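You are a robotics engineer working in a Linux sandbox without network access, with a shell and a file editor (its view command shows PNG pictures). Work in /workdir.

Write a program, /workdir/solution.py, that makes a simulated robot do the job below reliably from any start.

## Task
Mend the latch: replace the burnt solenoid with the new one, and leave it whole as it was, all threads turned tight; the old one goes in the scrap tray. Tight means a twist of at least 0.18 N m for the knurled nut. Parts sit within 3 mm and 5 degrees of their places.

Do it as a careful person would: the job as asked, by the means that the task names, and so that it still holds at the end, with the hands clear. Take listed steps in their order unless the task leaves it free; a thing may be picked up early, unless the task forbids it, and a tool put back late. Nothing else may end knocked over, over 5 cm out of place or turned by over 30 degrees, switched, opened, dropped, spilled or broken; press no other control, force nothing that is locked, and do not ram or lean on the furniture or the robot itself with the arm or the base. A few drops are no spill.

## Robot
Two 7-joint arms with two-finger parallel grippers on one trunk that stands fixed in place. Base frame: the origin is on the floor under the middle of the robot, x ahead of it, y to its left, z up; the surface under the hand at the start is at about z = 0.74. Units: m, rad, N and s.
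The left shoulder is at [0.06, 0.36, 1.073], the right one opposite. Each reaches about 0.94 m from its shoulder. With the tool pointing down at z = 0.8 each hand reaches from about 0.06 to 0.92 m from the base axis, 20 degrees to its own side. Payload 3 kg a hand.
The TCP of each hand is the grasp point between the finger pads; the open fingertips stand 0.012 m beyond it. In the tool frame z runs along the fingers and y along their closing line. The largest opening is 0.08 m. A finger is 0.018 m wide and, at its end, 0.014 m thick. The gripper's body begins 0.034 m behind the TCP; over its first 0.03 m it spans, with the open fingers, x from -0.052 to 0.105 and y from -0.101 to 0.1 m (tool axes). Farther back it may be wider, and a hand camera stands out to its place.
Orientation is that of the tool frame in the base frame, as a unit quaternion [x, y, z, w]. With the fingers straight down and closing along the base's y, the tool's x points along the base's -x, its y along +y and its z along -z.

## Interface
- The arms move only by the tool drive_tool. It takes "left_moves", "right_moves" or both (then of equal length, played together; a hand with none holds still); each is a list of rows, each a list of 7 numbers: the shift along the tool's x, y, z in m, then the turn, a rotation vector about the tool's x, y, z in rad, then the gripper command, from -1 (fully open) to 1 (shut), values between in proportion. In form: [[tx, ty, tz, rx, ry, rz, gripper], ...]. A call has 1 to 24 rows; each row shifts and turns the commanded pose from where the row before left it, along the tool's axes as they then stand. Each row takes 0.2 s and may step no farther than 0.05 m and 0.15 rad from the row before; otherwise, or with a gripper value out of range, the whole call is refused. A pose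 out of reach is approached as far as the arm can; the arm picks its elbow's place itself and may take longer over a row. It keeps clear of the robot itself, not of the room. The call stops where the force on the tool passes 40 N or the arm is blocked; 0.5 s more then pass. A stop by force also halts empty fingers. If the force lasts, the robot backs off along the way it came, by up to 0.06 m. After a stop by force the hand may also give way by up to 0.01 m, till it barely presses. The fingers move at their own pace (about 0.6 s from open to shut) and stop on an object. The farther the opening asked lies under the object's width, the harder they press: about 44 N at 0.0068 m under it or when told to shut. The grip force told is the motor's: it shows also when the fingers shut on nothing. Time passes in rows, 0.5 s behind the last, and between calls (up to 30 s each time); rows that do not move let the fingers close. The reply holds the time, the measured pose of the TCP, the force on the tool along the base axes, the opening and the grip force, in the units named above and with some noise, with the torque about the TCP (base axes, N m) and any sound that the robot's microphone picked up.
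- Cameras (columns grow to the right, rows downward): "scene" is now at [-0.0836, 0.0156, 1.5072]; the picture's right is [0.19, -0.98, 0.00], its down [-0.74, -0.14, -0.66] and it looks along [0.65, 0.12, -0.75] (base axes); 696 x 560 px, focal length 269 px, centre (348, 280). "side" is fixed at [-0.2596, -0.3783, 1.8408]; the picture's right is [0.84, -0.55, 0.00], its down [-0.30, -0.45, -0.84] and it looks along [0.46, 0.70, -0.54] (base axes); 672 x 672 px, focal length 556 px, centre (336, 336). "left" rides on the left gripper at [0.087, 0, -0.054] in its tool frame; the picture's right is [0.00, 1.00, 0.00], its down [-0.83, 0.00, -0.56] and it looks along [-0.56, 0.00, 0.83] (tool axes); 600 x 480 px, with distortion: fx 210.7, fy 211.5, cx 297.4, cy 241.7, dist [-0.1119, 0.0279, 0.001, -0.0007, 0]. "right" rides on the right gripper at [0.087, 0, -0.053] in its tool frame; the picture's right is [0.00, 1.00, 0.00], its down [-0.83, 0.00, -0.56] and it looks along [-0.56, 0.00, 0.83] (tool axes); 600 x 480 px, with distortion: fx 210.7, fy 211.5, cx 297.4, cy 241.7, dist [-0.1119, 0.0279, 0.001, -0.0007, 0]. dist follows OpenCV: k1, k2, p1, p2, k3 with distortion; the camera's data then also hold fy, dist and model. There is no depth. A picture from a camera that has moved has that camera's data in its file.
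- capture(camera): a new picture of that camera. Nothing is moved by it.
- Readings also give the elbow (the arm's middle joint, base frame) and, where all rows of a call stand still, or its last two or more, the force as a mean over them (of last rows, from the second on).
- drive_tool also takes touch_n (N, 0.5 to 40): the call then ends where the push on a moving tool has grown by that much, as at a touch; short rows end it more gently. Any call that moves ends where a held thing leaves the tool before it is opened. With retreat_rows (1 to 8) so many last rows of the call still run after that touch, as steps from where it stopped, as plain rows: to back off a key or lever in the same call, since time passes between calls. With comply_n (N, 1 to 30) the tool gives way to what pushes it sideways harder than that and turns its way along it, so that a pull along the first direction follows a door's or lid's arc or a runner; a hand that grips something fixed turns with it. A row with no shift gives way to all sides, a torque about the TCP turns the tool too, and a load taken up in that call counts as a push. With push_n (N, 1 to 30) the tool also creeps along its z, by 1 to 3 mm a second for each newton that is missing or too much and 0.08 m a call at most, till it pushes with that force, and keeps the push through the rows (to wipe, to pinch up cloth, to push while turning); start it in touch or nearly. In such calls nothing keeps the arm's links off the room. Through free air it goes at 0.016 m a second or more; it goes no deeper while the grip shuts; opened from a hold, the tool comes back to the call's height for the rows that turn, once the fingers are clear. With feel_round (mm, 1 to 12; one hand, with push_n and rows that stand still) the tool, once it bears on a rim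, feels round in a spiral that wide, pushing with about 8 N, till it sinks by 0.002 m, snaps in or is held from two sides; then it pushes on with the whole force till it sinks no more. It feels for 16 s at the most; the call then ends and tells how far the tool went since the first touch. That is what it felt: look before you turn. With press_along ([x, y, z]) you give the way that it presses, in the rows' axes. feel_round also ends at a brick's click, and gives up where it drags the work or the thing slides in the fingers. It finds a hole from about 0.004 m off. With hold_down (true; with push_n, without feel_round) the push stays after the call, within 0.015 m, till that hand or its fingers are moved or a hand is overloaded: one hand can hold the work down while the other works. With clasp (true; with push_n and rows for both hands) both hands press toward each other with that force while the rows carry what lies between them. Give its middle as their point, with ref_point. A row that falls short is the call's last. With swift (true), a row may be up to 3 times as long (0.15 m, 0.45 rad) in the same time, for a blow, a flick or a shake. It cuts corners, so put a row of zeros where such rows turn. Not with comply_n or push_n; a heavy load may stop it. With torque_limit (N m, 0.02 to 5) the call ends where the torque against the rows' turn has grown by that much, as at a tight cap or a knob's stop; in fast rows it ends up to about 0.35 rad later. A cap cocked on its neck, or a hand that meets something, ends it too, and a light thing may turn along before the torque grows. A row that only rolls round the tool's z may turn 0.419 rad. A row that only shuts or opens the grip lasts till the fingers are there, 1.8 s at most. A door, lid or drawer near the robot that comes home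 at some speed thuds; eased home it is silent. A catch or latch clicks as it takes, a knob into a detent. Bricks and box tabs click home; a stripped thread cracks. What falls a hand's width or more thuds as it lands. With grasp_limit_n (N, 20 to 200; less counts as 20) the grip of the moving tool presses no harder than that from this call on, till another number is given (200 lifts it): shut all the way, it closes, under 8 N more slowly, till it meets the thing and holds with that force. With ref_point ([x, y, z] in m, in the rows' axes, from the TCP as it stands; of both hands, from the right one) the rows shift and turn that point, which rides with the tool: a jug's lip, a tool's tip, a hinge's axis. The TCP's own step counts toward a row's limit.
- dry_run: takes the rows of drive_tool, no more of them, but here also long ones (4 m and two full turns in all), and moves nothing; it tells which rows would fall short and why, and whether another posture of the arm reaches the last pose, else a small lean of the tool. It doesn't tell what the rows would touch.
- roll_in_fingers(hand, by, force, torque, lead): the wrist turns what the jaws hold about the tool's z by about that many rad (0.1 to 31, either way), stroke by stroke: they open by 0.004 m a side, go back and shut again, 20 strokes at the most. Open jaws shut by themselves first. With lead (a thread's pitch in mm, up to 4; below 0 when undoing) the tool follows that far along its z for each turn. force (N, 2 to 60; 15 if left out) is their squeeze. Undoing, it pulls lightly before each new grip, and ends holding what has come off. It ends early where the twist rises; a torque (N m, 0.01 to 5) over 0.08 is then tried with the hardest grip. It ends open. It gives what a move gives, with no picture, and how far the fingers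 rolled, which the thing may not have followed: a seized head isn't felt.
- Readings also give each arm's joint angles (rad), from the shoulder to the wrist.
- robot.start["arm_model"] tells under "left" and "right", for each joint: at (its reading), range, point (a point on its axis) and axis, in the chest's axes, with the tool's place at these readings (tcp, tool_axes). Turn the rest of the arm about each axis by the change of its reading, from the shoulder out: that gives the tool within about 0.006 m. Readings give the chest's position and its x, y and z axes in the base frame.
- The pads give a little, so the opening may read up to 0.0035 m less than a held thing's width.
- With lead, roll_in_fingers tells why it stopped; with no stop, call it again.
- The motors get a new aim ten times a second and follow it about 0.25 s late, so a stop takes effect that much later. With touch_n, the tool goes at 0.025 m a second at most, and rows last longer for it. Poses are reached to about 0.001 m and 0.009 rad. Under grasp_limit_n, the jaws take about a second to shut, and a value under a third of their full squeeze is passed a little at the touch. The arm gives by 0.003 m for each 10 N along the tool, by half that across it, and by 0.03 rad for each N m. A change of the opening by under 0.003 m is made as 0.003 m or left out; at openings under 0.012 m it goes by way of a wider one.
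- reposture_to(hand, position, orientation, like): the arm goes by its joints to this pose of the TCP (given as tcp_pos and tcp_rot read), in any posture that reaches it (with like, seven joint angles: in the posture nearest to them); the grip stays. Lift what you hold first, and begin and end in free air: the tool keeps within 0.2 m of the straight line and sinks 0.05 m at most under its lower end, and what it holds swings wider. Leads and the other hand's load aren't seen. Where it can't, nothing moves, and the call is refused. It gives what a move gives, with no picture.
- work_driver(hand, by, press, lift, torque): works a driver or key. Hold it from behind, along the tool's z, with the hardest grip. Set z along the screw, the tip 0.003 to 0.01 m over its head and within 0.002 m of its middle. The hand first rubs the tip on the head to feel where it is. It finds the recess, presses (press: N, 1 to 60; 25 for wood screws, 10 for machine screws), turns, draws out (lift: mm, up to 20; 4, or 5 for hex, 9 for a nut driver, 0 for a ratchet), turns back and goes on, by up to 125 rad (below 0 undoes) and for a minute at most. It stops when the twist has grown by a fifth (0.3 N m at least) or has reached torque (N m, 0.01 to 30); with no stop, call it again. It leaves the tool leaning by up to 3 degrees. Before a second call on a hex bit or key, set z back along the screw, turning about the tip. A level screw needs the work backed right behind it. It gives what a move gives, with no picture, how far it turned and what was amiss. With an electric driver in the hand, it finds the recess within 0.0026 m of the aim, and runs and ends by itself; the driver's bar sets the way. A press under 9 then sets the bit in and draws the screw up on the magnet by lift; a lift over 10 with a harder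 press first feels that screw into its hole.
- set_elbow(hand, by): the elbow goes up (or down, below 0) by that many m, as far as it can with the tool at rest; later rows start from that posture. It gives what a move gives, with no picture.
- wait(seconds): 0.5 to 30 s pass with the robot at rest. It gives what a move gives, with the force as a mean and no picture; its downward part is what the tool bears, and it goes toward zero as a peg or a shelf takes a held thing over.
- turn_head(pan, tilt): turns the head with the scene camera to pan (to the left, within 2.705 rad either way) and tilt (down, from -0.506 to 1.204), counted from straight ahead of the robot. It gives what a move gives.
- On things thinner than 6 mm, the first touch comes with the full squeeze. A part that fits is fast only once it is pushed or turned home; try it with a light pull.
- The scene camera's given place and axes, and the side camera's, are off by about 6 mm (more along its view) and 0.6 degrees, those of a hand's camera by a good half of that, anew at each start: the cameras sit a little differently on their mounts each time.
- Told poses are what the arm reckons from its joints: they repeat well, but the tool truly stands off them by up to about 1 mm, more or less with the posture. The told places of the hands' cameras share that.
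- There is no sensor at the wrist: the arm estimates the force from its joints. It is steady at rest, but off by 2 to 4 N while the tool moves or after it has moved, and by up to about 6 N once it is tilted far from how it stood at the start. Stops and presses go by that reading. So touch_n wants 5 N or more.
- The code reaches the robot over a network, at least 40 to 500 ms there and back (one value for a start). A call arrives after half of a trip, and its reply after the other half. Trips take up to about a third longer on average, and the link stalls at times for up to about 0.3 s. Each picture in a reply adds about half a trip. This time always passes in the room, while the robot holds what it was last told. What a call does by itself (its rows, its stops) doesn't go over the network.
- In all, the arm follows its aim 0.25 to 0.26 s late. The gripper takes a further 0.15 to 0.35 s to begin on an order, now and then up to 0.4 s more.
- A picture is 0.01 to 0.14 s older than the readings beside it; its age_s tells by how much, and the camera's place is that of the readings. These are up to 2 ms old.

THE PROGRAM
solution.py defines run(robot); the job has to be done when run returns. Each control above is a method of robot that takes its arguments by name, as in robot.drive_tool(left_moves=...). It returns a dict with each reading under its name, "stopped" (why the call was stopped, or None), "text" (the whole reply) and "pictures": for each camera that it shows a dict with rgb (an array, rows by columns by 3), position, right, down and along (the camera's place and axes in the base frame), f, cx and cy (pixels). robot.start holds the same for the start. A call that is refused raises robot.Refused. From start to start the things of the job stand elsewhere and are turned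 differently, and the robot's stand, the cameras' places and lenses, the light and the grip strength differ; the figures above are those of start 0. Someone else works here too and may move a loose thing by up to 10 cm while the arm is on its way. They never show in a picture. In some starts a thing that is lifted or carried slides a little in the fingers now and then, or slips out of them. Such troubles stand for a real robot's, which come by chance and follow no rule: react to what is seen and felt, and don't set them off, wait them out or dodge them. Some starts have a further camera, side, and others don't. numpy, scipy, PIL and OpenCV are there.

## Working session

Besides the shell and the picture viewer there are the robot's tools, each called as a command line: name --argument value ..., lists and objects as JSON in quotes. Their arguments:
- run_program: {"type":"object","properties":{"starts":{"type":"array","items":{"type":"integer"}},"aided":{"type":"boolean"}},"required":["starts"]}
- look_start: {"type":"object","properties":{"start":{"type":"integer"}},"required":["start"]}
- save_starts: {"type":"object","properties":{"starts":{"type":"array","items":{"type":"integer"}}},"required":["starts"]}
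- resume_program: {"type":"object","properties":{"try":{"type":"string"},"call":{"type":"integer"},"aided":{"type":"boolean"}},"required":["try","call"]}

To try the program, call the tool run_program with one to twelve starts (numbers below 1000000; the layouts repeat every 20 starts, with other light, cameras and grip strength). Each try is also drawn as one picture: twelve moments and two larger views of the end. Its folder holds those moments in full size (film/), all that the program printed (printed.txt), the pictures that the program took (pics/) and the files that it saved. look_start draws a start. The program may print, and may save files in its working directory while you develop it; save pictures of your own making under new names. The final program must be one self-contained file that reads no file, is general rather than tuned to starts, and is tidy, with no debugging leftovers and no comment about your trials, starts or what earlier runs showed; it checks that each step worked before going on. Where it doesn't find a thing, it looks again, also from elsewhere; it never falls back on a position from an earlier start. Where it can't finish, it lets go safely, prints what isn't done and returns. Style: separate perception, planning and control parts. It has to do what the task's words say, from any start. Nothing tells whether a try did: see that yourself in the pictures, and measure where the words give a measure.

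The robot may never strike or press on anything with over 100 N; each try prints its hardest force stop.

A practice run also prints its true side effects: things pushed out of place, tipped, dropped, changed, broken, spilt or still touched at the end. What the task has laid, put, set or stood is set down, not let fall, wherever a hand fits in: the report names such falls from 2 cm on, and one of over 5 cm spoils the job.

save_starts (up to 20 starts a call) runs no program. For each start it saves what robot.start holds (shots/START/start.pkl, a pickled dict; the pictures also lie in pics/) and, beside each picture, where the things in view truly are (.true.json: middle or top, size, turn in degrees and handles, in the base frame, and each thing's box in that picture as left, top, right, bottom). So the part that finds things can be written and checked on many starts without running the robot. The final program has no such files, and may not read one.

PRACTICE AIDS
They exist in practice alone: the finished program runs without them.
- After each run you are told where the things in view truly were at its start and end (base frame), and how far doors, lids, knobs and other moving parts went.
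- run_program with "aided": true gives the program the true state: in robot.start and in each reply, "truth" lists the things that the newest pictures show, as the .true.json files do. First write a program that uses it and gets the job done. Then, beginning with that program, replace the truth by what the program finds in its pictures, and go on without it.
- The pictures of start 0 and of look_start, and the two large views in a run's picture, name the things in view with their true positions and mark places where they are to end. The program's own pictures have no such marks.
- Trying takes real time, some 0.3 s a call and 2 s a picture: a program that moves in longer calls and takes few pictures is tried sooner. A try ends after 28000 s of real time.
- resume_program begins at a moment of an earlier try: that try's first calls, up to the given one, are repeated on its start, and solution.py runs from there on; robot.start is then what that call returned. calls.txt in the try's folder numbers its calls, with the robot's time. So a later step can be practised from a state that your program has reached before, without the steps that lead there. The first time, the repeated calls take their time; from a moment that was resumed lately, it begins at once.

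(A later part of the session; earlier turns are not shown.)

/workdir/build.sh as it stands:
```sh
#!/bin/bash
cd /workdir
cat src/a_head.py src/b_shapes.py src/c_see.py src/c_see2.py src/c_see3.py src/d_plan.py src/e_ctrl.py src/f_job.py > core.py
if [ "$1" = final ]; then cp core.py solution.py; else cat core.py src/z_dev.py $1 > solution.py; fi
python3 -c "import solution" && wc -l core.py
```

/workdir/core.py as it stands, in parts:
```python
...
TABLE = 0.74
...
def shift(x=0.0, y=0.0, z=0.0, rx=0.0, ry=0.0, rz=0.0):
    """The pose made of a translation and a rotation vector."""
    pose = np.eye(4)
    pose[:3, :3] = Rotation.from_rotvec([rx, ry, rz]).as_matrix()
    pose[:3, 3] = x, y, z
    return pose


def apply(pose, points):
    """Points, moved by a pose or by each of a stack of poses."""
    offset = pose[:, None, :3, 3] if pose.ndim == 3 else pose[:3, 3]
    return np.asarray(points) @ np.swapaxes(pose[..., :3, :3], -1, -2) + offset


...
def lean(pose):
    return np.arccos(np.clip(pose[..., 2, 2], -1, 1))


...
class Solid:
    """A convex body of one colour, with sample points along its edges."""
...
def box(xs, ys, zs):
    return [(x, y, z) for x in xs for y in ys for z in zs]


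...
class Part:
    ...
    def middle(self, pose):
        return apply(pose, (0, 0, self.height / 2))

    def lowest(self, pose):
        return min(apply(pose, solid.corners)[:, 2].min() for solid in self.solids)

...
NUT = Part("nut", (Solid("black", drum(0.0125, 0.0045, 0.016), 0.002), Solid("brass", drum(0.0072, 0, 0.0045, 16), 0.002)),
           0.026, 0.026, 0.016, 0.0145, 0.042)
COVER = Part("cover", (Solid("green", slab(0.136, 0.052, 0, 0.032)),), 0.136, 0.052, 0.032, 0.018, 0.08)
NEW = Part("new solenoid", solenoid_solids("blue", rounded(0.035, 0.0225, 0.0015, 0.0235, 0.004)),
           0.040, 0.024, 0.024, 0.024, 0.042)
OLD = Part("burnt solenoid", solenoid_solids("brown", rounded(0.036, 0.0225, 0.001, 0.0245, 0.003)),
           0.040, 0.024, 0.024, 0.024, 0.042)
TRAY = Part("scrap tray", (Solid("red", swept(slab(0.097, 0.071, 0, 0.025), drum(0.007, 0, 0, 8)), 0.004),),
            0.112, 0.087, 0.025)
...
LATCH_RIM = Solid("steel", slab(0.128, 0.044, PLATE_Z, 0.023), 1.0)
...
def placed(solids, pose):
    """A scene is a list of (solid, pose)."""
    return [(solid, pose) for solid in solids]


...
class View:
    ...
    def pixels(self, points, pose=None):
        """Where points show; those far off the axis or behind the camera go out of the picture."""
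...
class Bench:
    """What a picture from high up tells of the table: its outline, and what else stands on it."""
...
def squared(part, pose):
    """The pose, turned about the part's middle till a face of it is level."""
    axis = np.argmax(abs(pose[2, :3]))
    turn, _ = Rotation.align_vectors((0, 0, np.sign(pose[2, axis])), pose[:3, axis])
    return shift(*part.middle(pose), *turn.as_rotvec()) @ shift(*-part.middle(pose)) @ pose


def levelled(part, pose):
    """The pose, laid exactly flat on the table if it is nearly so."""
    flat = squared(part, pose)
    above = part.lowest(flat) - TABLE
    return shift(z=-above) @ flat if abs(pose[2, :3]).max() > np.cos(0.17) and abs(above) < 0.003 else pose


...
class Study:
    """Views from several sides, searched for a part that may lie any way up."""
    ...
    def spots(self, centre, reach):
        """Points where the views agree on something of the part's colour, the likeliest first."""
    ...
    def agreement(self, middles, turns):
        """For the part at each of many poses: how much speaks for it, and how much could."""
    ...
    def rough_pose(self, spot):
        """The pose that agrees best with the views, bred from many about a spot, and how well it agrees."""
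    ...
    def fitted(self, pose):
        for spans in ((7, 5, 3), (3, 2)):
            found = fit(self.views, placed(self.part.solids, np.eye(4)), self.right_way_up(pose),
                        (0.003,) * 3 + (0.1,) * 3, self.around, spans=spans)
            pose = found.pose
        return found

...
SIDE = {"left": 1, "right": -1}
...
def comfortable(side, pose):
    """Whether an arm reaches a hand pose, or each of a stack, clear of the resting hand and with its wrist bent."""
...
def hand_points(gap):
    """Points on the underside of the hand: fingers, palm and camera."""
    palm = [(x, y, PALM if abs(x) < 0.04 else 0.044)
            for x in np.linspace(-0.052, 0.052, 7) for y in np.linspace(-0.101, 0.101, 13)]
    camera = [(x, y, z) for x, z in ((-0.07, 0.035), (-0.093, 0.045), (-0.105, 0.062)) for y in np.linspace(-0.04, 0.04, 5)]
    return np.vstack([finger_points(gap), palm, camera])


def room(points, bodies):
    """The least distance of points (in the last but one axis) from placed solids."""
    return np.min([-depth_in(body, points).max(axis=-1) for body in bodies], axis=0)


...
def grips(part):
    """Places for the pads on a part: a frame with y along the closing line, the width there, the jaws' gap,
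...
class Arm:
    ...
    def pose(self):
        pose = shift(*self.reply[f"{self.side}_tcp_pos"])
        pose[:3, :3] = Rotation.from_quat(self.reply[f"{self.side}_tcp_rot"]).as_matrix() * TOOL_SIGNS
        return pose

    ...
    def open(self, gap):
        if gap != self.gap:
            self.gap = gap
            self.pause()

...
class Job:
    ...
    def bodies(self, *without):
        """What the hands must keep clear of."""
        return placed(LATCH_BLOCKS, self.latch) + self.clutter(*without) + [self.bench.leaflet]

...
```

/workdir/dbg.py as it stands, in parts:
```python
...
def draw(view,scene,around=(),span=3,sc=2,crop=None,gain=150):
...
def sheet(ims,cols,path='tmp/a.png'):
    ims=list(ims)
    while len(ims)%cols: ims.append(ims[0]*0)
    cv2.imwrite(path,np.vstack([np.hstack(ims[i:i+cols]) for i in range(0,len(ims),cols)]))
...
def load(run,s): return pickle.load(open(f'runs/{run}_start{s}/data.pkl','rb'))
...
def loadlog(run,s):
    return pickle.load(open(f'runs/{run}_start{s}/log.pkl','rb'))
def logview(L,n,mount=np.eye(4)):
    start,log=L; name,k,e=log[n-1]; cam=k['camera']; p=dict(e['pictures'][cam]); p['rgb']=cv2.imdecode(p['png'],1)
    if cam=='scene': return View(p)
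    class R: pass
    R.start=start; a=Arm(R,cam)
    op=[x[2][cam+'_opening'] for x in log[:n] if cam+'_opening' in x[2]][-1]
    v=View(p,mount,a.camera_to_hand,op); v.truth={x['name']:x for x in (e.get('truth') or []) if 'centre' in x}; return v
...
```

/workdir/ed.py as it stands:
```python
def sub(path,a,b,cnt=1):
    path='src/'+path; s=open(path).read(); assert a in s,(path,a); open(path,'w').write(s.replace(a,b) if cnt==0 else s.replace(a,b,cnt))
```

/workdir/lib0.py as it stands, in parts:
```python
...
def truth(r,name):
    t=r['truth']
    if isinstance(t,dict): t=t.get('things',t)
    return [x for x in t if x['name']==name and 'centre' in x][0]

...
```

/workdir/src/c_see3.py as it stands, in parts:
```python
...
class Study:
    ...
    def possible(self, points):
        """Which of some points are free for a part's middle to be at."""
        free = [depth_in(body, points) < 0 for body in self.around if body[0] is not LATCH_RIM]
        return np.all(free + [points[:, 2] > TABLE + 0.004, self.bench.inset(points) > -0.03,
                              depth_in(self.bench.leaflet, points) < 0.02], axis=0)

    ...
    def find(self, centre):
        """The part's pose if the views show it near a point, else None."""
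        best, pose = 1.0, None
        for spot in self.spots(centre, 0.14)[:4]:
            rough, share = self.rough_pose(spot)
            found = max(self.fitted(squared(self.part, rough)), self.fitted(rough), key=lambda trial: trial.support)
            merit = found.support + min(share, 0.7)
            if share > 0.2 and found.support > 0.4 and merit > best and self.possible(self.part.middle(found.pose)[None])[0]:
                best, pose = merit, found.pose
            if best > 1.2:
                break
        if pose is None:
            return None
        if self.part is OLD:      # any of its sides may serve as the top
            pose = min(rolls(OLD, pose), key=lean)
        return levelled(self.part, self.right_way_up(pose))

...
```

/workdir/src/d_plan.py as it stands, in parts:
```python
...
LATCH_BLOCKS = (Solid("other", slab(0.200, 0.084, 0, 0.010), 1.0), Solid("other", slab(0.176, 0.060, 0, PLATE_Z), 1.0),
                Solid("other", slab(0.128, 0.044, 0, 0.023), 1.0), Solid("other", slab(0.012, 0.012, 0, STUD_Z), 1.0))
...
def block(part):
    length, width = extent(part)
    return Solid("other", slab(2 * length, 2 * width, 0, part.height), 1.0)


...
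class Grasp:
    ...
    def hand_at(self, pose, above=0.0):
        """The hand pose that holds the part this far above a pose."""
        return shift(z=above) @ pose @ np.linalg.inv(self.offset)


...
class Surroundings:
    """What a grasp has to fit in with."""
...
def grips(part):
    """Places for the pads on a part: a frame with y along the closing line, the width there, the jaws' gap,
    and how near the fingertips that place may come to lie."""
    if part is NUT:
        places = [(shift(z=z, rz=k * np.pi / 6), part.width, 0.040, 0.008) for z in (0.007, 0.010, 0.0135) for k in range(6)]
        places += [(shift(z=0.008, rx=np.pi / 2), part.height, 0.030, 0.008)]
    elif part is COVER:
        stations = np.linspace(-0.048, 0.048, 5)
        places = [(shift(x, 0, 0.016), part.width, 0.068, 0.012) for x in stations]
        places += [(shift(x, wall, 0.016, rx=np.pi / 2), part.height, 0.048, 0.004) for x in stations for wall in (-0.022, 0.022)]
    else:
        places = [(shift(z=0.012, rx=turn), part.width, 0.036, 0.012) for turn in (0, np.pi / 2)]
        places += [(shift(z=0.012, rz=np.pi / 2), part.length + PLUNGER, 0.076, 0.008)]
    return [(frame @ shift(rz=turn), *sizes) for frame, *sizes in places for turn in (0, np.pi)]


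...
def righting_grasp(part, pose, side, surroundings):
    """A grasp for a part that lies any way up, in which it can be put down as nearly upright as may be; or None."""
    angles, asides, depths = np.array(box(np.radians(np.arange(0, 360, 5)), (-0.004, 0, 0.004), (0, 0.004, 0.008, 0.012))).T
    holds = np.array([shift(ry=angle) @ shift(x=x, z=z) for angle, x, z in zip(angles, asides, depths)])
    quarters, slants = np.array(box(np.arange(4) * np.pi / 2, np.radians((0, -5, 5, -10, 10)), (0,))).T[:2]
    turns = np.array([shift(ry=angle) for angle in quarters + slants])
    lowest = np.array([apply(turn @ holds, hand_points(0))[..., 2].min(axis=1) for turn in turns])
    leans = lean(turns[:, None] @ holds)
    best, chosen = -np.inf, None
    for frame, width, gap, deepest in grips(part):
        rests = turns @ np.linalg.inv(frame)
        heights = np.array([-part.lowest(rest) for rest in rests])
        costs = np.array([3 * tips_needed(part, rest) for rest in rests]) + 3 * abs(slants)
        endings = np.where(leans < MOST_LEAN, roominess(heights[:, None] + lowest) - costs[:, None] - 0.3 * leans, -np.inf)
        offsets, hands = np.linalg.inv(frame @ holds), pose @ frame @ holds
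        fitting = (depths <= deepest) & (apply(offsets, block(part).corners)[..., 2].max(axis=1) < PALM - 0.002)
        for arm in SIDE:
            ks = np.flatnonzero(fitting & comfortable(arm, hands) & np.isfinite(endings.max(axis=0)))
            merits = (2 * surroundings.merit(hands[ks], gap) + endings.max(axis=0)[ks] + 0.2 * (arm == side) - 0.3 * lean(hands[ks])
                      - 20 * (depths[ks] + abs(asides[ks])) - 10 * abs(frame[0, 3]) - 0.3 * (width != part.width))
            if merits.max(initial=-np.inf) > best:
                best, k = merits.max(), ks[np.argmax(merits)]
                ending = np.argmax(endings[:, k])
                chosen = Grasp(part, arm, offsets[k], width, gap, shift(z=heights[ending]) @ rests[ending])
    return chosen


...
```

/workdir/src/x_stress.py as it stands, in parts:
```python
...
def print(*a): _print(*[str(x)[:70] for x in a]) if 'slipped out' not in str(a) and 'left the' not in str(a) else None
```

```bash
cd /workdir && cat > rs.py <<'EOF'
# rs.py: rebuild the studies of a run
from dbg import *
import sys,glob,time
PARTS={p.name:p for p in (NUT,COVER,NEW,OLD,TRAY)}
TN={NEW:'solenoid',COVER:'latch cover',NUT:'knurled nut',OLD:'burnt solenoid'}
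def body(b):
    if b[1].shape==LATCH_RIM.corners.shape and np.allclose(b[1],LATCH_RIM.corners): return (LATCH_RIM,b[2])
    return (Solid(b[0],b[1],1.0),b[2])
def bench_of(S):
    bench=Bench.__new__(Bench); bench.edges=S['edges']; bench.leaflet=body(S['leaflet'][0]); bench.heaps=[body(b) for b in S['heaps']]; return bench
def studies(run,s,want=lambda S:True):
    SS=pickle.load(open(f'runs/{run}_start{s}/studies.pkl','rb')); L=loadlog(run,s)
    for S in SS:
        if not want(S): continue
        views=[logview(L,n,S['mount']) for n in S['ns']]
        part=PARTS[S['part']]; t=None
        for v in views:
            t=v.truth.get(TN[part],t)
        yield S,Study(views,part,[body(b) for b in S['around']],bench_of(S)),t
if __name__=='__main__':
    run=sys.argv[1]; names=sys.argv[2]
    for s in sys.argv[3:]:
        for S,st,t in studies(run,s,lambda S:S['part'][0] in names):
            out=[]
            for spot in st.spots(S['centre'],0.14)[:4]:
                rough,share=st.rough_pose(spot)
                f=max(st.fitted(squared(st.part,rough)),st.fitted(rough),key=lambda t:t.support)
                d=np.linalg.norm(st.part.middle(f.pose)-t['centre'])*1e3 if t else -1
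                sh2=st.agreement(st.part.middle(f.pose)[None],Rotation.from_matrix(f.pose[None,:3,:3]))
                out.append(f"[{share:.2f}/{sh2[0][0]/max(sh2[1][0],100):.2f} {f.support:.2f} d{d:.0f} low{1e3*(st.part.lowest(f.pose)-TABLE):.0f}]")
            print(s,S['ns'][-1],S['part'][:5],'found' if S['result'] is not None else 'NONE ',*out,flush=True)
EOF
python3 rs.py 028 b 112 113 114 115 116 117 118 119 2>&1 | head -60
```

```text
112 168 burnt NONE  [0.08/-0.08 1.00 d6 low-1] [0.00/0.00 0.00 d103 low-18] [-1.00/-0.92 0.15 d143 low3] [0.00/-1.02 0.00 d199 low50]
112 186 burnt NONE  [0.00/-0.10 0.80 d5 low0] [-1.06/-1.00 0.01 d137 low7] [-0.31/-0.56 0.43 d84 low7] [-0.65/-0.81 0.43 d23 low8]
112 195 burnt found [0.35/0.06 0.90 d6 low1] [0.00/0.00 0.00 d109 low-14] [-1.00/-1.00 0.05 d111 low9] [-0.86/-1.47 0.56 d143 low-9]
112 203 burnt NONE  [0.11/-0.00 0.73 d5 low0] [-0.44/-0.62 0.37 d23 low11] [-0.43/-0.63 0.39 d94 low-0] [0.00/0.00 0.00 d105 low-9]
112 211 burnt found [0.40/0.00 0.70 d4 low-4] [-0.44/-0.57 0.53 d99 low3] [-0.13/-0.51 0.70 d102 low-8] [-0.86/-0.75 0.28 d128 low31]
112 219 burnt NONE  [0.17/0.04 0.70 d5 low0] [-1.00/-1.15 0.13 d55 low-5] [-1.00/-1.00 0.25 d120 low5] [-0.48/-1.12 0.24 d156 low21]
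112 236 burnt NONE  [-0.01/-0.10 0.81 d5 low0] [-1.00/-1.00 0.21 d97 low-0] [-0.43/-0.53 0.38 d95 low-1] [0.00/0.00 0.00 d96 low-12]
112 245 burnt found [0.37/0.12 0.88 d6 low0] [0.00/0.00 0.00 d103 low-11] [-1.00/-1.00 0.40 d104 low1] [-0.18/-0.38 0.21 d152 low15]
112 253 burnt NONE  [0.11/0.02 0.77 d5 low1] [-0.43/-0.68 0.46 d17 low4] [0.00/0.00 0.00 d107 low-6] [-0.34/-0.45 0.37 d87 low1]
112 261 burnt found [0.26/0.09 0.84 d5 low1] [-0.01/-1.99 0.79 d89 low-25] [-0.58/-0.77 0.36 d89 low-4] [-0.76/-0.95 0.46 d110 low22]
112 269 burnt NONE  [0.07/-0.05 0.73 d5 low0] [-0.51/-0.97 0.30 d101 low-9] [-0.42/-0.82 0.32 d16 low2] [-1.00/-1.13 0.16 d103 low-4]
112 285 burnt NONE  [0.02/-0.10 0.81 d5 low0] [0.00/0.00 0.00 d102 low-9] [-0.32/-0.51 0.46 d89 low2] [-1.05/-1.02 0.19 d118 low-4]
112 294 burnt found [0.34/0.08 0.88 d6 low1] [0.00/0.00 0.00 d107 low-7] [-1.00/-1.00 0.27 d109 low3] [-0.10/-0.25 0.25 d154 low9]
112 302 burnt NONE  [0.11/0.02 0.73 d5 low0] [-0.45/-0.70 0.46 d92 low-3] [-0.48/-0.56 0.32 d27 low11] [-0.48/-1.06 0.20 d144 low33]
112 310 burnt found [0.33/-0.07 0.71 d3 low-4] [-0.45/-0.61 0.57 d96 low-0] [0.00/-0.00 0.91 d111 low-21] [-0.51/-0.74 0.20 d153 low16]
112 318 burnt NONE  [0.18/0.01 0.68 d6 low1] [-1.03/-0.98 0.29 d93 low40] [-1.14/-1.00 0.14 d133 low1] [-0.19/-0.99 0.19 d151 low14]
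112 333 burnt NONE  [0.10/-0.09 0.99 d6 low-2] [0.00/0.00 0.00 d107 low-10] [-0.75/-1.42 0.53 d135 low-12]
112 350 burnt NONE  [-0.03/-0.15 0.84 d5 low0] [-0.78/-1.34 0.50 d154 low30] [-1.00/-1.00 0.06 d51 low-2] [-0.31/-0.50 0.50 d85 low11]
112 359 burnt found [0.29/0.05 0.91 d6 low1] [0.00/0.00 0.00 d112 low-12] [-0.22/-0.86 0.56 d147 low13] [-1.00/-1.00 0.10 d96 low12]
112 367 burnt NONE  [0.08/0.01 0.73 d5 low1] [-0.26/-0.04 0.64 d4 low-1] [-0.53/-1.24 0.30 d108 low-9] [-0.44/-0.95 0.02 d156 low7]
112 375 burnt found [0.42/0.09 0.72 d5 low-3] [-0.25/-0.31 0.49 d88 low6] [-0.50/-0.61 0.57 d97 low-0] [-1.00/-1.00 0.37 d131 low8]
112 383 burnt NONE  [0.07/-0.04 0.73 d6 low1] [-0.47/-0.71 0.38 d31 low17] [-1.02/-1.12 0.19 d98 low-3] [0.00/0.00 0.00 d109 low-14]
112 400 burnt NONE  [-0.04/-0.12 0.86 d5 low0] [-1.22/-1.14 0.10 d132 low4] [-0.37/-0.50 0.44 d90 low3] [-0.51/-0.68 0.39 d28 low17]
112 409 burnt found [0.32/0.20 0.88 d6 low1] [0.00/0.00 0.00 d100 low-12] [0.00/0.00 0.75 d106 low-29] [-1.00/-1.00 0.09 d105 low10]
112 417 burnt NONE  [0.07/-0.06 0.72 d6 low1] [-0.38/-0.57 0.43 d88 low2] [-0.45/-0.58 0.32 d25 low12] [0.00/0.00 0.25 d94 low-12]
112 425 burnt NONE  [0.17/-0.07 0.85 d5 low-5] [0.00/-1.07 0.59 d96 low-19] [-0.55/-0.91 0.37 d92 low16] [0.00/0.00 0.00 d105 low-15]
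112 441 burnt found [0.26/0.03 0.92 d6 low1] [0.00/0.00 0.00 d103 low-8] [0.00/0.00 1.00 d108 low-32] [-1.00/-1.01 0.23 d95 low4]
112 449 burnt NONE  [0.10/-0.05 0.75 d5 low0] [-0.45/-0.54 0.29 d31 low11] [-0.25/-0.98 0.12 d155 low11] [-0.58/-1.02 0.49 d107 low-7]
112 457 burnt found [0.36/0.06 0.72 d4 low-3] [-0.48/-0.63 0.42 d96 low-2] [0.00/-1.67 0.38 d105 low-15] [-0.91/-1.13 0.52 d137 low2]
112 465 burnt NONE  [0.10/-0.05 0.72 d5 low0] [-0.44/-0.61 0.30 d24 low10] [0.00/-0.00 0.60 d116 low-18] [-0.56/-0.92 0.27 d101 low-0]
112 473 burnt NONE  [-0.03/-0.15 0.79 d5 low-0] [0.00/0.00 0.58 d112 low-15] [-0.44/-0.72 0.35 d91 low3] [-0.89/-1.07 0.35 d68 low8]
112 486 burnt NONE  [0.09/-0.06 0.98 d6 low-0] [0.00/0.00 0.00 d110 low-25] [-0.02/-1.23 0.81 d106 low-31] [0.00/-1.01 0.00 d197 low42]
112 504 burnt NONE  [-0.06/-0.13 0.86 d5 low-0] [-1.00/-1.03 0.08 d126 low12] [-0.29/-0.50 0.40 d91 low1] [-0.58/-0.71 0.28 d20 low7]
112 513 burnt found [0.29/0.01 0.92 d6 low0] [0.00/0.00 0.00 d103 low-13] [-0.10/-1.52 0.14 d157 low4] [-1.00/-1.00 0.26 d109 low1]
112 521 burnt NONE  [0.10/0.00 0.75 d5 low1] [-0.45/-0.67 0.31 d23 low11] [-1.00/-1.00 0.93 d124 low16] [-0.37/-0.49 0.17 d154 low3]
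112 529 burnt found [0.39/0.06 0.72 d4 low-4] [-0.47/-0.58 0.59 d97 low-0] [-1.00/-1.09 0.43 d147 low-3] [0.00/-0.12 0.56 d94 low-1]
112 537 burnt NONE  [0.07/-0.04 0.76 d5 low0] [-0.43/-0.58 0.42 d25 low14] [-0.51/-0.71 0.38 d97 low0] [-1.06/-1.07 0.16 d97 low3]
112 554 burnt NONE  [-0.04/-0.10 0.84 d5 low0] [-1.05/-1.07 0.07 d145 low1] [-0.53/-0.57 0.41 d22 low7] [-1.00/-0.99 0.10 d129 low12]
112 563 burnt found [0.31/0.16 0.92 d6 low1] [0.00/0.00 0.00 d108 low-28] [-0.02/-0.10 0.67 d104 low-31] [-1.00/-1.00 0.14 d113 low3]
112 571 burnt NONE  [0.12/0.02 0.76 d6 low1] [-0.44/-0.57 0.32 d32 low13] [-1.01/-0.95 0.12 d148 low24] [-0.47/-0.63 0.38 d99 low-3]
112 579 burnt found [0.28/0.13 0.82 d5 low0] [0.00/-0.36 0.33 d102 low-20] [-0.45/-0.71 0.36 d92 low-4] [-1.00/-1.46 0.19 d179 low-11]
112 587 burnt NONE  [0.08/0.01 0.73 d5 low0] [-0.51/-0.59 0.36 d27 low21] [-0.57/-1.06 0.33 d104 low-8] [-1.00/-1.00 0.27 d101 low6]
112 603 burnt found [0.28/0.05 0.95 d6 low0] [0.00/-0.37 0.00 d109 low-9] [-1.00/-1.00 0.11 d116 low9] [0.04/0.01 0.68 d267 low33]
112 612 burnt NONE  [0.09/0.02 0.78 d5 low0] [-0.46/-0.69 0.34 d40 low35] [-0.99/-1.01 0.09 d140 low6] [0.00/0.00 0.00 d99 low-14]
112 620 burnt NONE  [-0.05/-0.15 0.81 d4 low-0] [0.00/0.00 0.00 d105 low-8] [-0.54/-0.84 0.30 d99 low1] [-0.55/-0.61 0.36 d21 low5]
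112 628 burnt NONE  [0.29/-0.14 0.70 d3 low-4] [-0.48/-0.61 0.58 d96 low1] [-0.37/-1.00 0.00 d161 low8] [-0.08/-0.66 0.67 d94 low-27]
112 641 burnt NONE  [0.09/-0.05 1.00 d7 low-1] [0.00/0.00 0.00 d111 low-28] [0.00/-1.21 0.90 d95 low-25] [-1.09/-1.15 0.29 d99 low-5]
112 659 burnt found [0.36/0.27 0.92 d6 low1] [0.00/0.00 0.00 d99 low-13] [-1.00/-1.00 0.33 d98 low6] [-0.00/-0.18 1.00 d116 low-31]
112 668 burnt NONE  [0.08/-0.03 0.72 d5 low0] [-0.48/-0.61 0.39 d31 low15] [-0.54/-0.89 0.30 d102 low-5] [-0.76/-1.16 0.24 d157 low25]
112 676 burnt NONE  [-0.05/-0.17 0.81 d5 low-0] [-0.44/-0.63 0.41 d95 low-1] [0.00/-0.89 0.00 d119 low-15] [-1.00/-0.98 0.29 d98 low12]
112 684 burnt found [0.38/-0.05 0.73 d4 low-5] [-0.49/-0.55 0.54 d100 low4] [-1.00/-1.18 0.44 d137 low-2] [-0.20/-1.22 0.38 d96 low-21]
112 692 burnt NONE  [0.17/0.04 0.75 d5 low1] [0.00/-0.80 0.55 d95 low-30] [-0.92/-1.02 0.20 d89 low48] [-1.87/-2.05 0.45 d119 low-25]
112 709 burnt NONE  [-0.03/-0.13 0.82 d5 low-0] [-1.25/-1.31 0.09 d127 low-2] [-0.36/-0.51 0.31 d92 low-2] [0.00/-0.68 0.96 d113 low-14]
112 718 burnt found [0.33/0.07 0.88 d6 low0] [0.00/0.00 0.00 d107 low-13] [0.00/-0.00 0.89 d111 low-32] [-1.00/-1.00 0.26 d102 low7]
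112 726 burnt NONE  [0.08/-0.08 0.76 d5 low1] [-0.47/-0.54 0.33 d32 low14] [0.00/0.00 0.00 d112 low-15] [-0.82/-1.03 0.27 d145 low1]
112 734 burnt NONE  [0.03/-0.07 1.00 d7 low-0] [-0.46/-0.99 0.33 d94 low13] [0.00/0.00 0.00 d95 low-9] [-0.00/-0.55 0.88 d100 low-26]
112 750 burnt found [0.35/0.25 0.89 d6 low0] [0.00/0.00 0.00 d100 low-17] [-1.00/-1.00 0.27 d105 low3] [-0.70/-1.23 0.37 d157 low21]
112 758 burnt NONE  [0.10/-0.05 0.71 d6 low0] [-0.42/-0.66 0.31 d23 low6] [0.00/0.00 0.00 d110 low-13] [-0.39/-0.55 0.40 d96 low-1]
112 766 burnt NONE  [-0.07/-0.14 0.76 d5 low-1] [-0.42/-0.68 0.32 d93 low6] [0.00/0.00 0.00 d114 low-17] [-0.99/-0.97 0.28 d91 low15]
112 774 burnt NONE  [0.33/0.01 0.65 d4 low-3] [-2.02/-1.84 0.46 d109 low-23] [-0.10/-0.29 0.65 d95 low20] [-1.02/-1.02 0.12 d151 low22]
```

```bash
cd /workdir && cat ed.py && python3 - <<'EOF'
from ed import sub
sub('c_see3.py','''            merit = found.support + min(share, 0.7)
            if share > 0.2 and found.support > 0.4 and merit > best and self.possible(self.part.middle(found.pose)[None])[0]:
''','''            if share > -0.1 and levelled(self.part, found.pose) is not found.pose:
                share = max(share, 0.35)      # flat on the table, it may show little but its steel
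            merit = found.support + min(share, 0.7)
            if share > 0.2 and found.support > 0.4 and merit > best and self.part.lowest(found.pose) > TABLE - 0.006:
''')
EOF
./build.sh && cat > t40.py <<'EOF'
from rs import *
run=sys.argv[1]
for s in sys.argv[2:]:
    n=0;bad=0;seen=0
    for S,st,t in studies(run,s):
        if S['part'][0]=='s': continue
        seen+=1
        if seen>45: break
        P=st.find(S['centre']); n+=1
        d=None if P is None or not t else np.linalg.norm(st.part.middle(P)-t['centre'])*1e3
        off=None if not t else np.linalg.norm(np.array(t['centre'])[:2]-S['centre'][:2])*1e3
        if (P is None and t and off<100) or (P is not None and (d is None or d>9)) or ((P is None)!=(S['result'] is None) and s!='112'):
            print(run,s,S['ns'][-1],S['part'],'was',S['result'] is not None,'now',P is not None and ps(P),'d',d,'off',off,flush=True)
    print(run,s,'studies',n,flush=True)
EOF
(OMP_NUM_THREADS=1 python3 t40.py 028 112 113 114 115 116 117 118 119 > tmp/t40a.txt 2>&1 &) ; python3 lv.py 028 117 150 230 | head -50
```

```text
def sub(path,a,b,cnt=1):
    path='src/'+path; s=open(path).read(); assert a in s,(path,a); open(path,'w').write(s.replace(a,b) if cnt==0 else s.replace(a,b,cnt))
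1820 core.py
 filled False
>> pick burnt solenoid
 proper_grasp left [0,0,-24][0,0,180] w0.024 g0.042 True rest [0,0,0][0,0,0]
#157 l 1 G [0.4476,0.0138,0.7777] [-0.2,-0.1,-89.8] o 0.0234 42.6 
>> over_tray
INJECT burnt solenoid [ 90. -35. 58.]
#161 l 1 G [0.4824,0.1417,0.8109] [-0.2,-0.1,-79.1] o 0.0 29.2 
!! scrap_old the burnt solenoid has slipped out
 filled False
 find burnt solenoid [495.6,136.6,748.8][0.9,-18.3,171.2]
>> pick burnt solenoid
 righting_grasp None
!! scrap_old the fingers have no room at the burnt solenoid
 filled False
 find burnt solenoid [495.7,137.1,747.4][-2.4,20,-7.2]
>> pick burnt solenoid
 righting_grasp None
!! scrap_old the fingers have no room at the burnt solenoid
 filled False
 find burnt solenoid [496,137.7,747.2][0.3,-19.7,173.5]
>> pick burnt solenoid
 righting_grasp None
!! scrap_old the fingers have no room at the burnt solenoid
 filled False
 find burnt solenoid [495.7,137.3,747.1][-1,20.3,-6.9]
>> pick burnt solenoid
 righting_grasp None
!! scrap_old the fingers have no room at the burnt solenoid
```

```bash
cd /workdir && grep -n "TRUTH" runs/028_start117/log.txt | sed -n 1,400p | grep -i "burnt\|scrap" | tail -5 | cut -c1-400; grep -n "fit red" runs/028_start117/log.txt | tail -3; python3 - <<'EOF'
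from rs import *
L=loadlog('028',117)
S=[S for S in pickle.load(open('runs/028_start117/studies.pkl','rb')) if S['part'][0]=='b'][0]
print(S['ns'])
ims=[]
for n in S['ns']:
    v=logview(L,n,S['mount']); p=v.pixels(OLD.middle(S['result'])[None])[0].astype(int)
    x=int(np.clip(p[0]-80,0,440)); y=int(np.clip(p[1]-70,0,340))
    ims.append(draw(v,placed(OLD.solids,S['result']),sc=3,crop=(x,y,x+160,y+140)))
    print({k:(t['centre'],t['yaw'],t['tilt']) for k,t in v.truth.items() if 'burnt' in k or 'tray' in k})
sheet(ims,2)
EOF
```

```text
3:      TRUTH {'solenoi': ([0.36, 0.056, 0.752], -108.0, 0), 'latch c': ([0.448, 0.051, 0.769], -90.0, 0), 'knurled': ([0.448, 0.051, 0.793], -90.0, 0), 'leaflet': ([0.784, -0.059, 0.873], -74.0, 0), 'scrap t': ([0.5, 0.201, 0.752], -19.0, 0)}
205:      TRUTH {'burnt s': ([0.448, 0.019, 0.765], -90.0, 0)}
280:      TRUTH {'burnt s': ([0.447, 0.019, 0.814], -90.0, 0)}
283:      TRUTH {'burnt s': ([0.481, 0.147, 0.798], -79.0, 0)}
286:      TRUTH {'burnt s': ([0.495, 0.137, 0.761], -6.0, 21), 'scrap t': ([0.5, 0.202, 0.752], -19.0, 0)}
470:     fit red [500.3, 202.5, 740.0][0.0, 0.0, 157.5] -> [500.0, 202.2, 740.0][0.0, 0.0, 160.4] sup 0.99
501:     fit red [500.0, 202.2, 740.0][0.0, 0.0, 160.4] -> [499.7, 202.2, 740.0][0.0, 0.0, 160.2] sup 0.96
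503:     fit red [500.0, 202.5, 740.0][0.0, 0.0, 157.5] -> [499.7, 202.2, 740.0][0.0, 0.0, 160.2] sup 0.96
[174, 176, 178, 180]
{'burnt solenoid': ([0.495, 0.137, 0.761], -6.0, 21), 'scrap tray': ([0.5, 0.202, 0.752], -19.0, 0)}
{'burnt solenoid': ([0.495, 0.137, 0.761], -6.0, 21), 'scrap tray': ([0.5, 0.202, 0.752], -19.0, 0)}
{'burnt solenoid': ([0.495, 0.137, 0.761], -6.0, 21), 'scrap tray': ([0.5, 0.202, 0.752], -19.0, 0)}
{'burnt solenoid': ([0.495, 0.137, 0.761], -6.0, 21), 'scrap tray': ([0.5, 0.202, 0.752], -19.0, 0)}
```

View /workdir/tmp/a.png

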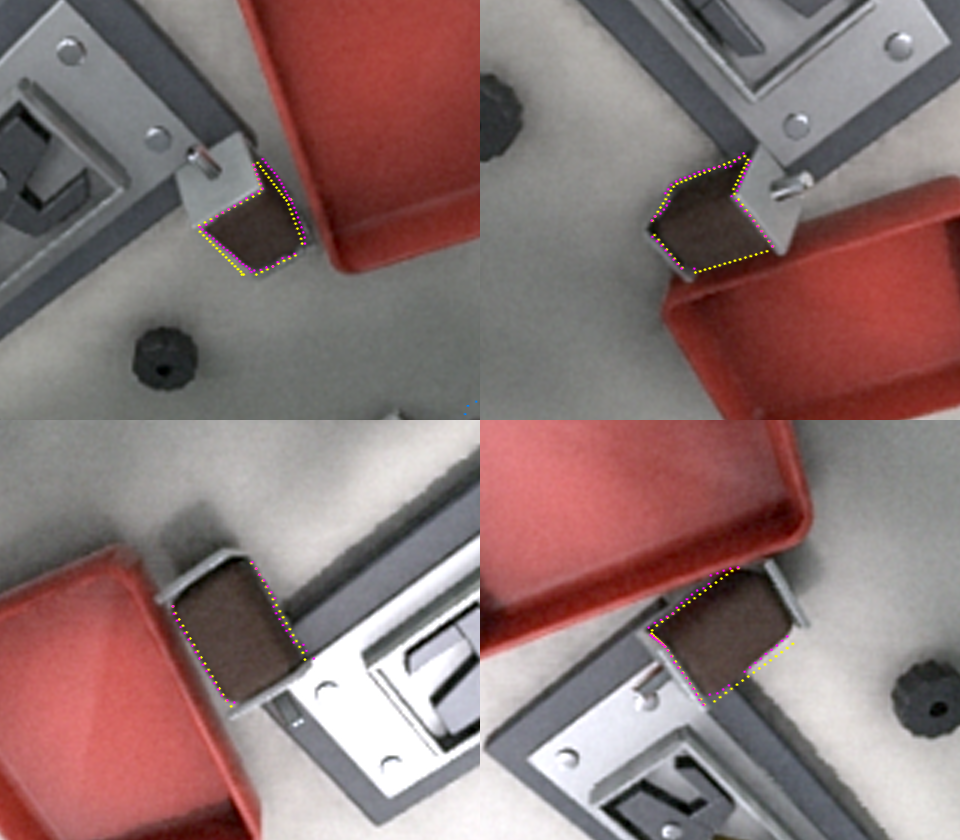

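```bash
cd /workdir && python3 - <<'EOF'
from ed import sub
sub('d_plan.py','(-0.004, 0, 0.004), (0, 0.004, 0.008, 0.012))).T','(-0.004, 0, 0.004), np.arange(5) * 0.004)).T')
sub('d_plan.py','places = [(shift(z=0.012, rx=turn), part.width, 0.036, 0.012) for turn in (0, np.pi / 2)]','places = [(shift(x, 0, 0.012, rx=turn), part.width, 0.036, 0.016) for x in (-0.006, 0, 0.006) for turn in (0, np.pi / 2)]')
EOF
./build.sh && cat > t41.py <<'EOF'
from rs import *
S=[S for S in pickle.load(open('runs/028_start117/studies.pkl','rb')) if S['part'][0]=='b']
bench=bench_of(S[0]); latch=pp([448,51,740],[0,0,90]); tray=pp([500,202.2,740],[0,0,160.4])
sur=Surroundings(placed(LATCH_BLOCKS,latch)+[(block(TRAY),tray)]+bench.heaps,bench.leaflet,[])
for s in S[:4]:
    t0=time.time(); g=righting_grasp(OLD,s['result'],'left',sur)
    print(g and (g.side,ps(g.hand_at(s['result'])),ps(g.offset),g.width,sur.merit(g.hand_at(s['result']),g.gap)),time.time()-t0)
EOF
python3 t41.py; cat tmp/t40a.txt
```

```text
1820 core.py
None 0.3534848690032959
None 0.3536667823791504
None 0.3498239517211914
None 0.3561971187591553
```

```bash
cd /workdir && cat >> t41.py <<'EOF'
pose=S[1]['result']
for frame,width,gap,deep in grips(OLD)[:14]:
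  best=None
  for ang in np.radians(np.arange(0,360,5)):
    for z in (0.008,0.012,0.016):
        h=pose@frame@shift(ry=ang)@shift(z=z)
        if lean(h)>0.7: continue
        pts=apply(h,hand_points(gap)); r=[room(pts,[b]) for b in sur.bodies[:5]]
        if best is None or min(r)>min(best[0]): best=(r,ang,z,[bool(comfortable(s,h)) for s in SIDE],ps(h))
  if best: print(np.round(np.array(best[0])*1e3,1),np.degrees(best[1]).round(),best[2:],width)
EOF
python3 t41.py
```

```text
None 0.34061336517333984
None 0.3435542583465576
None 0.3614163398742676
None 0.3516247272491455
[13.7 12.4 11.8 19.3 -1.6] 340.0 (0.016, [True, True], '[494.34 138.47 776.66] [-2.27  0.02 -6.35]') 0.024
[13.7 12.4 11.8 19.3 -1.6] 20.0 (0.016, [True, True], '[494.34 138.47 776.66] [ 2.2700e+00 -2.0000e-02  1.7365e+02]') 0.024
[11.9 10.6 16.9 17.9 -3.7] 340.0 (0.016, [True, True], '[499.93 137.76 774.61] [-2.27  0.02 -6.35]') 0.024
[11.9 10.6 16.9 17.9 -3.7] 20.0 (0.016, [True, True], '[499.93 137.76 774.61] [ 2.2700e+00 -2.0000e-02  1.7365e+02]') 0.024
[ 9.9 15.  22.5 15.9 -5.7] 340.0 (0.016, [True, True], '[505.52 137.06 772.56] [-2.27  0.02 -6.35]') 0.024
[ 9.9 15.  22.5 15.9 -5.7] 20.0 (0.016, [True, True], '[505.52 137.06 772.56] [ 2.2700e+00 -2.0000e-02  1.7365e+02]') 0.024
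[21.8 18.8 16.8  4.9  3. ] 335.0 (0.016, [False, True], '[504.1  130.41 772.5 ] [ 21.52 -21.16  74.72]') 0.052000000000000005
[20.2 17.2 17.   9.6  4.3] 35.0 (0.016, [True, False], '[503.35 128.01 771.29] [ -23.37   30.4  -109.51]') 0.052000000000000005
```

```bash
cd /workdir && python3 - <<'EOF'
from ed import sub
sub('d_plan.py','''    angles, asides, depths = np.array(box(np.radians(np.arange(0, 360, 5)), (-0.004, 0, 0.004), np.arange(5) * 0.004)).T
''','''    angles, asides, depths = np.array(box(np.radians(np.arange(0, 360, 5)), (-0.004, 0, 0.004),
                                          (0, 0.004, 0.008, 0.012, 0.015, 0.018))).T
''')
sub('d_plan.py','0.036, 0.016) for x in (-0.006, 0, 0.006)','0.036, 0.018) for x in (-0.01, 0, 0.01)')
EOF
./build.sh && python3 t41.py | head -4; cat tmp/t40a.txt; python3 lv.py 028 114 0 2000 | grep -n -B6 -A6 FORCE | cut -c1-170
```

```text
1821 core.py
('left', '[491.1  137.83 781.34] [  0.87  -3.34 171.4 ]', '[ -6.55   0.   -32.18] [  0. -15.   0.]', 0.024, np.float64(1.0)) 0.5842769145965576
('left', '[490.62 139.02 780.03] [-2.27  0.02 -6.35]', '[  5.29   0.   -32.7 ] [ 0. 20.  0.]', 0.024, np.float64(0.5898119898116796)) 0.6101865768432617
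('left', '[490.66 138.52 779.89] [  0.31   0.27 173.6 ]', '[ -5.29   0.   -32.7 ] [  0. -20.   0.]', 0.024, np.float64(0.8925167787194206)) 0.6251997947692871
('left', '[490.68 138.38 779.81] [-0.93  0.31 -6.54]', '[  5.29   0.   -32.7 ] [ 0. 20.  0.]', 0.024, np.float64(0.7461299883219895)) 0.4775576591491699
65- find nut [623.5,-94.3,740][0,0,-168.5]
66->> pick nut
67- proper_grasp right [0,0,-14.5][0,0,0] w0.026 g0.042 True rest [0,0,0][0,0,0]
68-#242 r 1 G [0.6237,-0.094,0.7535] [-0.0,-0.1,-168.3] o 0.0242 43.2 
69->> insert
70-INJECT nut [-3. -6. 70.]
71:#246 r 1 G [0.5545,-0.0506,0.8184] [-0.3,0.1,-149.1] o 0.0 31.5 FORCE
72-!! refit_nut the nut has slipped out
73- find nut [565.4,-48.4,784.7][0,-0.3,-102]
74->> pick nut
75- righting_grasp right [0,-0,-17.5][0,0,-90] w0.026 g0.04 False rest [0,0,0][0,0,-90]
76-#265 r 1 G [0.5655,-0.0483,0.8028] [-0.1,-0.1,-12.1] o 0.0245 42.9 
77- parking_place [638.4,-153.9,740][0,0,-67.6]
```

```bash
cd /workdir && python3 lv.py 028 113 0 2000 | grep -B9 -A5 "did not come to rest\|fell short" | cut -c1-170; echo ======; python3 lv.py 028 116 0 2000 | grep -B7 -A6 "met something" | cut -c1-170; echo ======; python3 lv.py 028 119 0 2000 | grep -B7 -A6 "did not close" | cut -c1-170;  cat tmp/t40a.txt
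```

```text
>> set_down
#287 r 10 T8.0 [0.5274,-0.1588,0.7556] [0.0,0.0,179.9] o 0.0238 40.9 TOUCH
 find new solenoid [527.2,-147.4,752][-90,0,-180]
>> pick new solenoid
 righting_grasp right [14.4,-0,-14][-60,0,90] w0.052000000000000005 g0.076 False rest [1,0,1][-5,0,90]
#305 r 1 G [0.527,-0.166,0.757] [0.4,-29.8,89.6] o 0.0507 41.3 
 parking_place [527.6,-173.6,741][-5,0,157.5]
>> set_down
#308 r 19 T8.0 [0.529,-0.1695,0.783] [0.4,54.7,67.3] o 0.0507 40.2 TOUCH
!! install the new solenoid did not come to rest where it should
 in_fingers SLID [14.4,0,-14][-60,0,90] -> [14.3,-4.7,-12.1][-64.9,0,90.1]
 in_fingers same
#314 r 13 T8.0 [0.5293,-0.1698,0.782] [0.6,54.6,67.8] o 0.0507 41.3 TOUCH
 find new solenoid [533.5,-158.4,752][-90,0,-15.9]
>> pick new solenoid
--
 parking_place [623.3,-9.8,808][112.5,90,0]
>> set_down
#444 l 10 T8.0 [0.6204,-0.018,0.8365] [-0.2,-54.7,-112.8] o 0.0515 41.2 TOUCH
 find cover [610.1,-38.9,808][-67.3,90,0]
>> pick cover
 righting_grasp left [-10.5,-0,-34.9][0,35,180] w0.052 g0.068 False rest [-24,-0,0][0,0,-180]
#464 l 1 G [0.6184,-0.0175,0.8377] [-0.5,-54.8,-112.4] o 0.0515 41.3 
 parking_place [611.4,-62.4,740][0,0,67.5]
>> set_down
!! install the left hand fell short
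 in_fingers SLID [-10.5,0,-34.9][0,35,180] -> [-15.4,0,-34.9][0,35,180]
 parking_place [611.4,-62.4,740][0,0,67.5]
>> set_down
 in_fingers same
 parking_place [611.4,-62.4,740][0,0,67.5]
======
#174 l 10 [0.446,-0.0357,0.8087] [0.1,0.1,-90.5] o 0.0 32.1 SLIP
!! scrap_old the left hand was stopped on its way (stopped in row 7 (left hand): the held thing left the tool; the commanded pose is now the measured 
 filled False
 find burnt solenoid [442.9,-36.2,757.9][-15.4,0.1,-91.7]
>> pick burnt solenoid
 righting_grasp left [-3.1,-0,-19.6][-15,0,-90] w0.052000000000000005 g0.076 False rest [0,0,0][0,0,-90]
#200 l 12 T8.0 [0.445,-0.0365,0.8059] [0.1,0.3,-1.7] o 0.076 0.0 TOUCH
!! scrap_old the hand met something on its way to the burnt solenoid
 filled False
 find burnt solenoid [442.5,-36.3,757.6][17.2,1.4,88.4]
>> pick burnt solenoid
 righting_grasp right [0,0,-24][0,0,0] w0.024 g0.036 False rest [0,0,0][0,0,0]
#220 r 1 G [0.4496,-0.036,0.7813] [17.1,1.0,88.6] o 0.0232 41.8 
 parking_place [536.4,-148.1,740][0,0,44.6]
======
INJECT cover [-44. -52. 61.]
#376 r 1 G [0.4472,0.0067,0.8027] [-0.5,-0.0,79.9] o 0.0 28.7 
!! install the cover has slipped out
 find cover [453.5,-2.8,775][-176.7,-0.5,88.4]
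>> pick cover
 righting_grasp left [-47.1,0,-26.6][180,40,180] w0.052 g0.068 False rest [-16,0,68][-0,90,0]
#397 l 1 G [0.4513,-0.0561,0.7646] [-4.4,40.5,-94.5] o 0.0564 41.7 
!! install the fingers did not close on the cover
 find cover [447.3,-1.9,747][-15.7,0.2,-91.8]
>> pick cover
 righting_grasp right [48,0,-24][0,0,0] w0.052 g0.068 False rest [48,0,0][0,0,0]
#415 r 1 G [0.4519,-0.0498,0.7688] [15.8,-0.1,88.1] o 0.0515 41.9 
 parking_place [505.3,-55.1,740][0,0,67.3]
>> set_down
```

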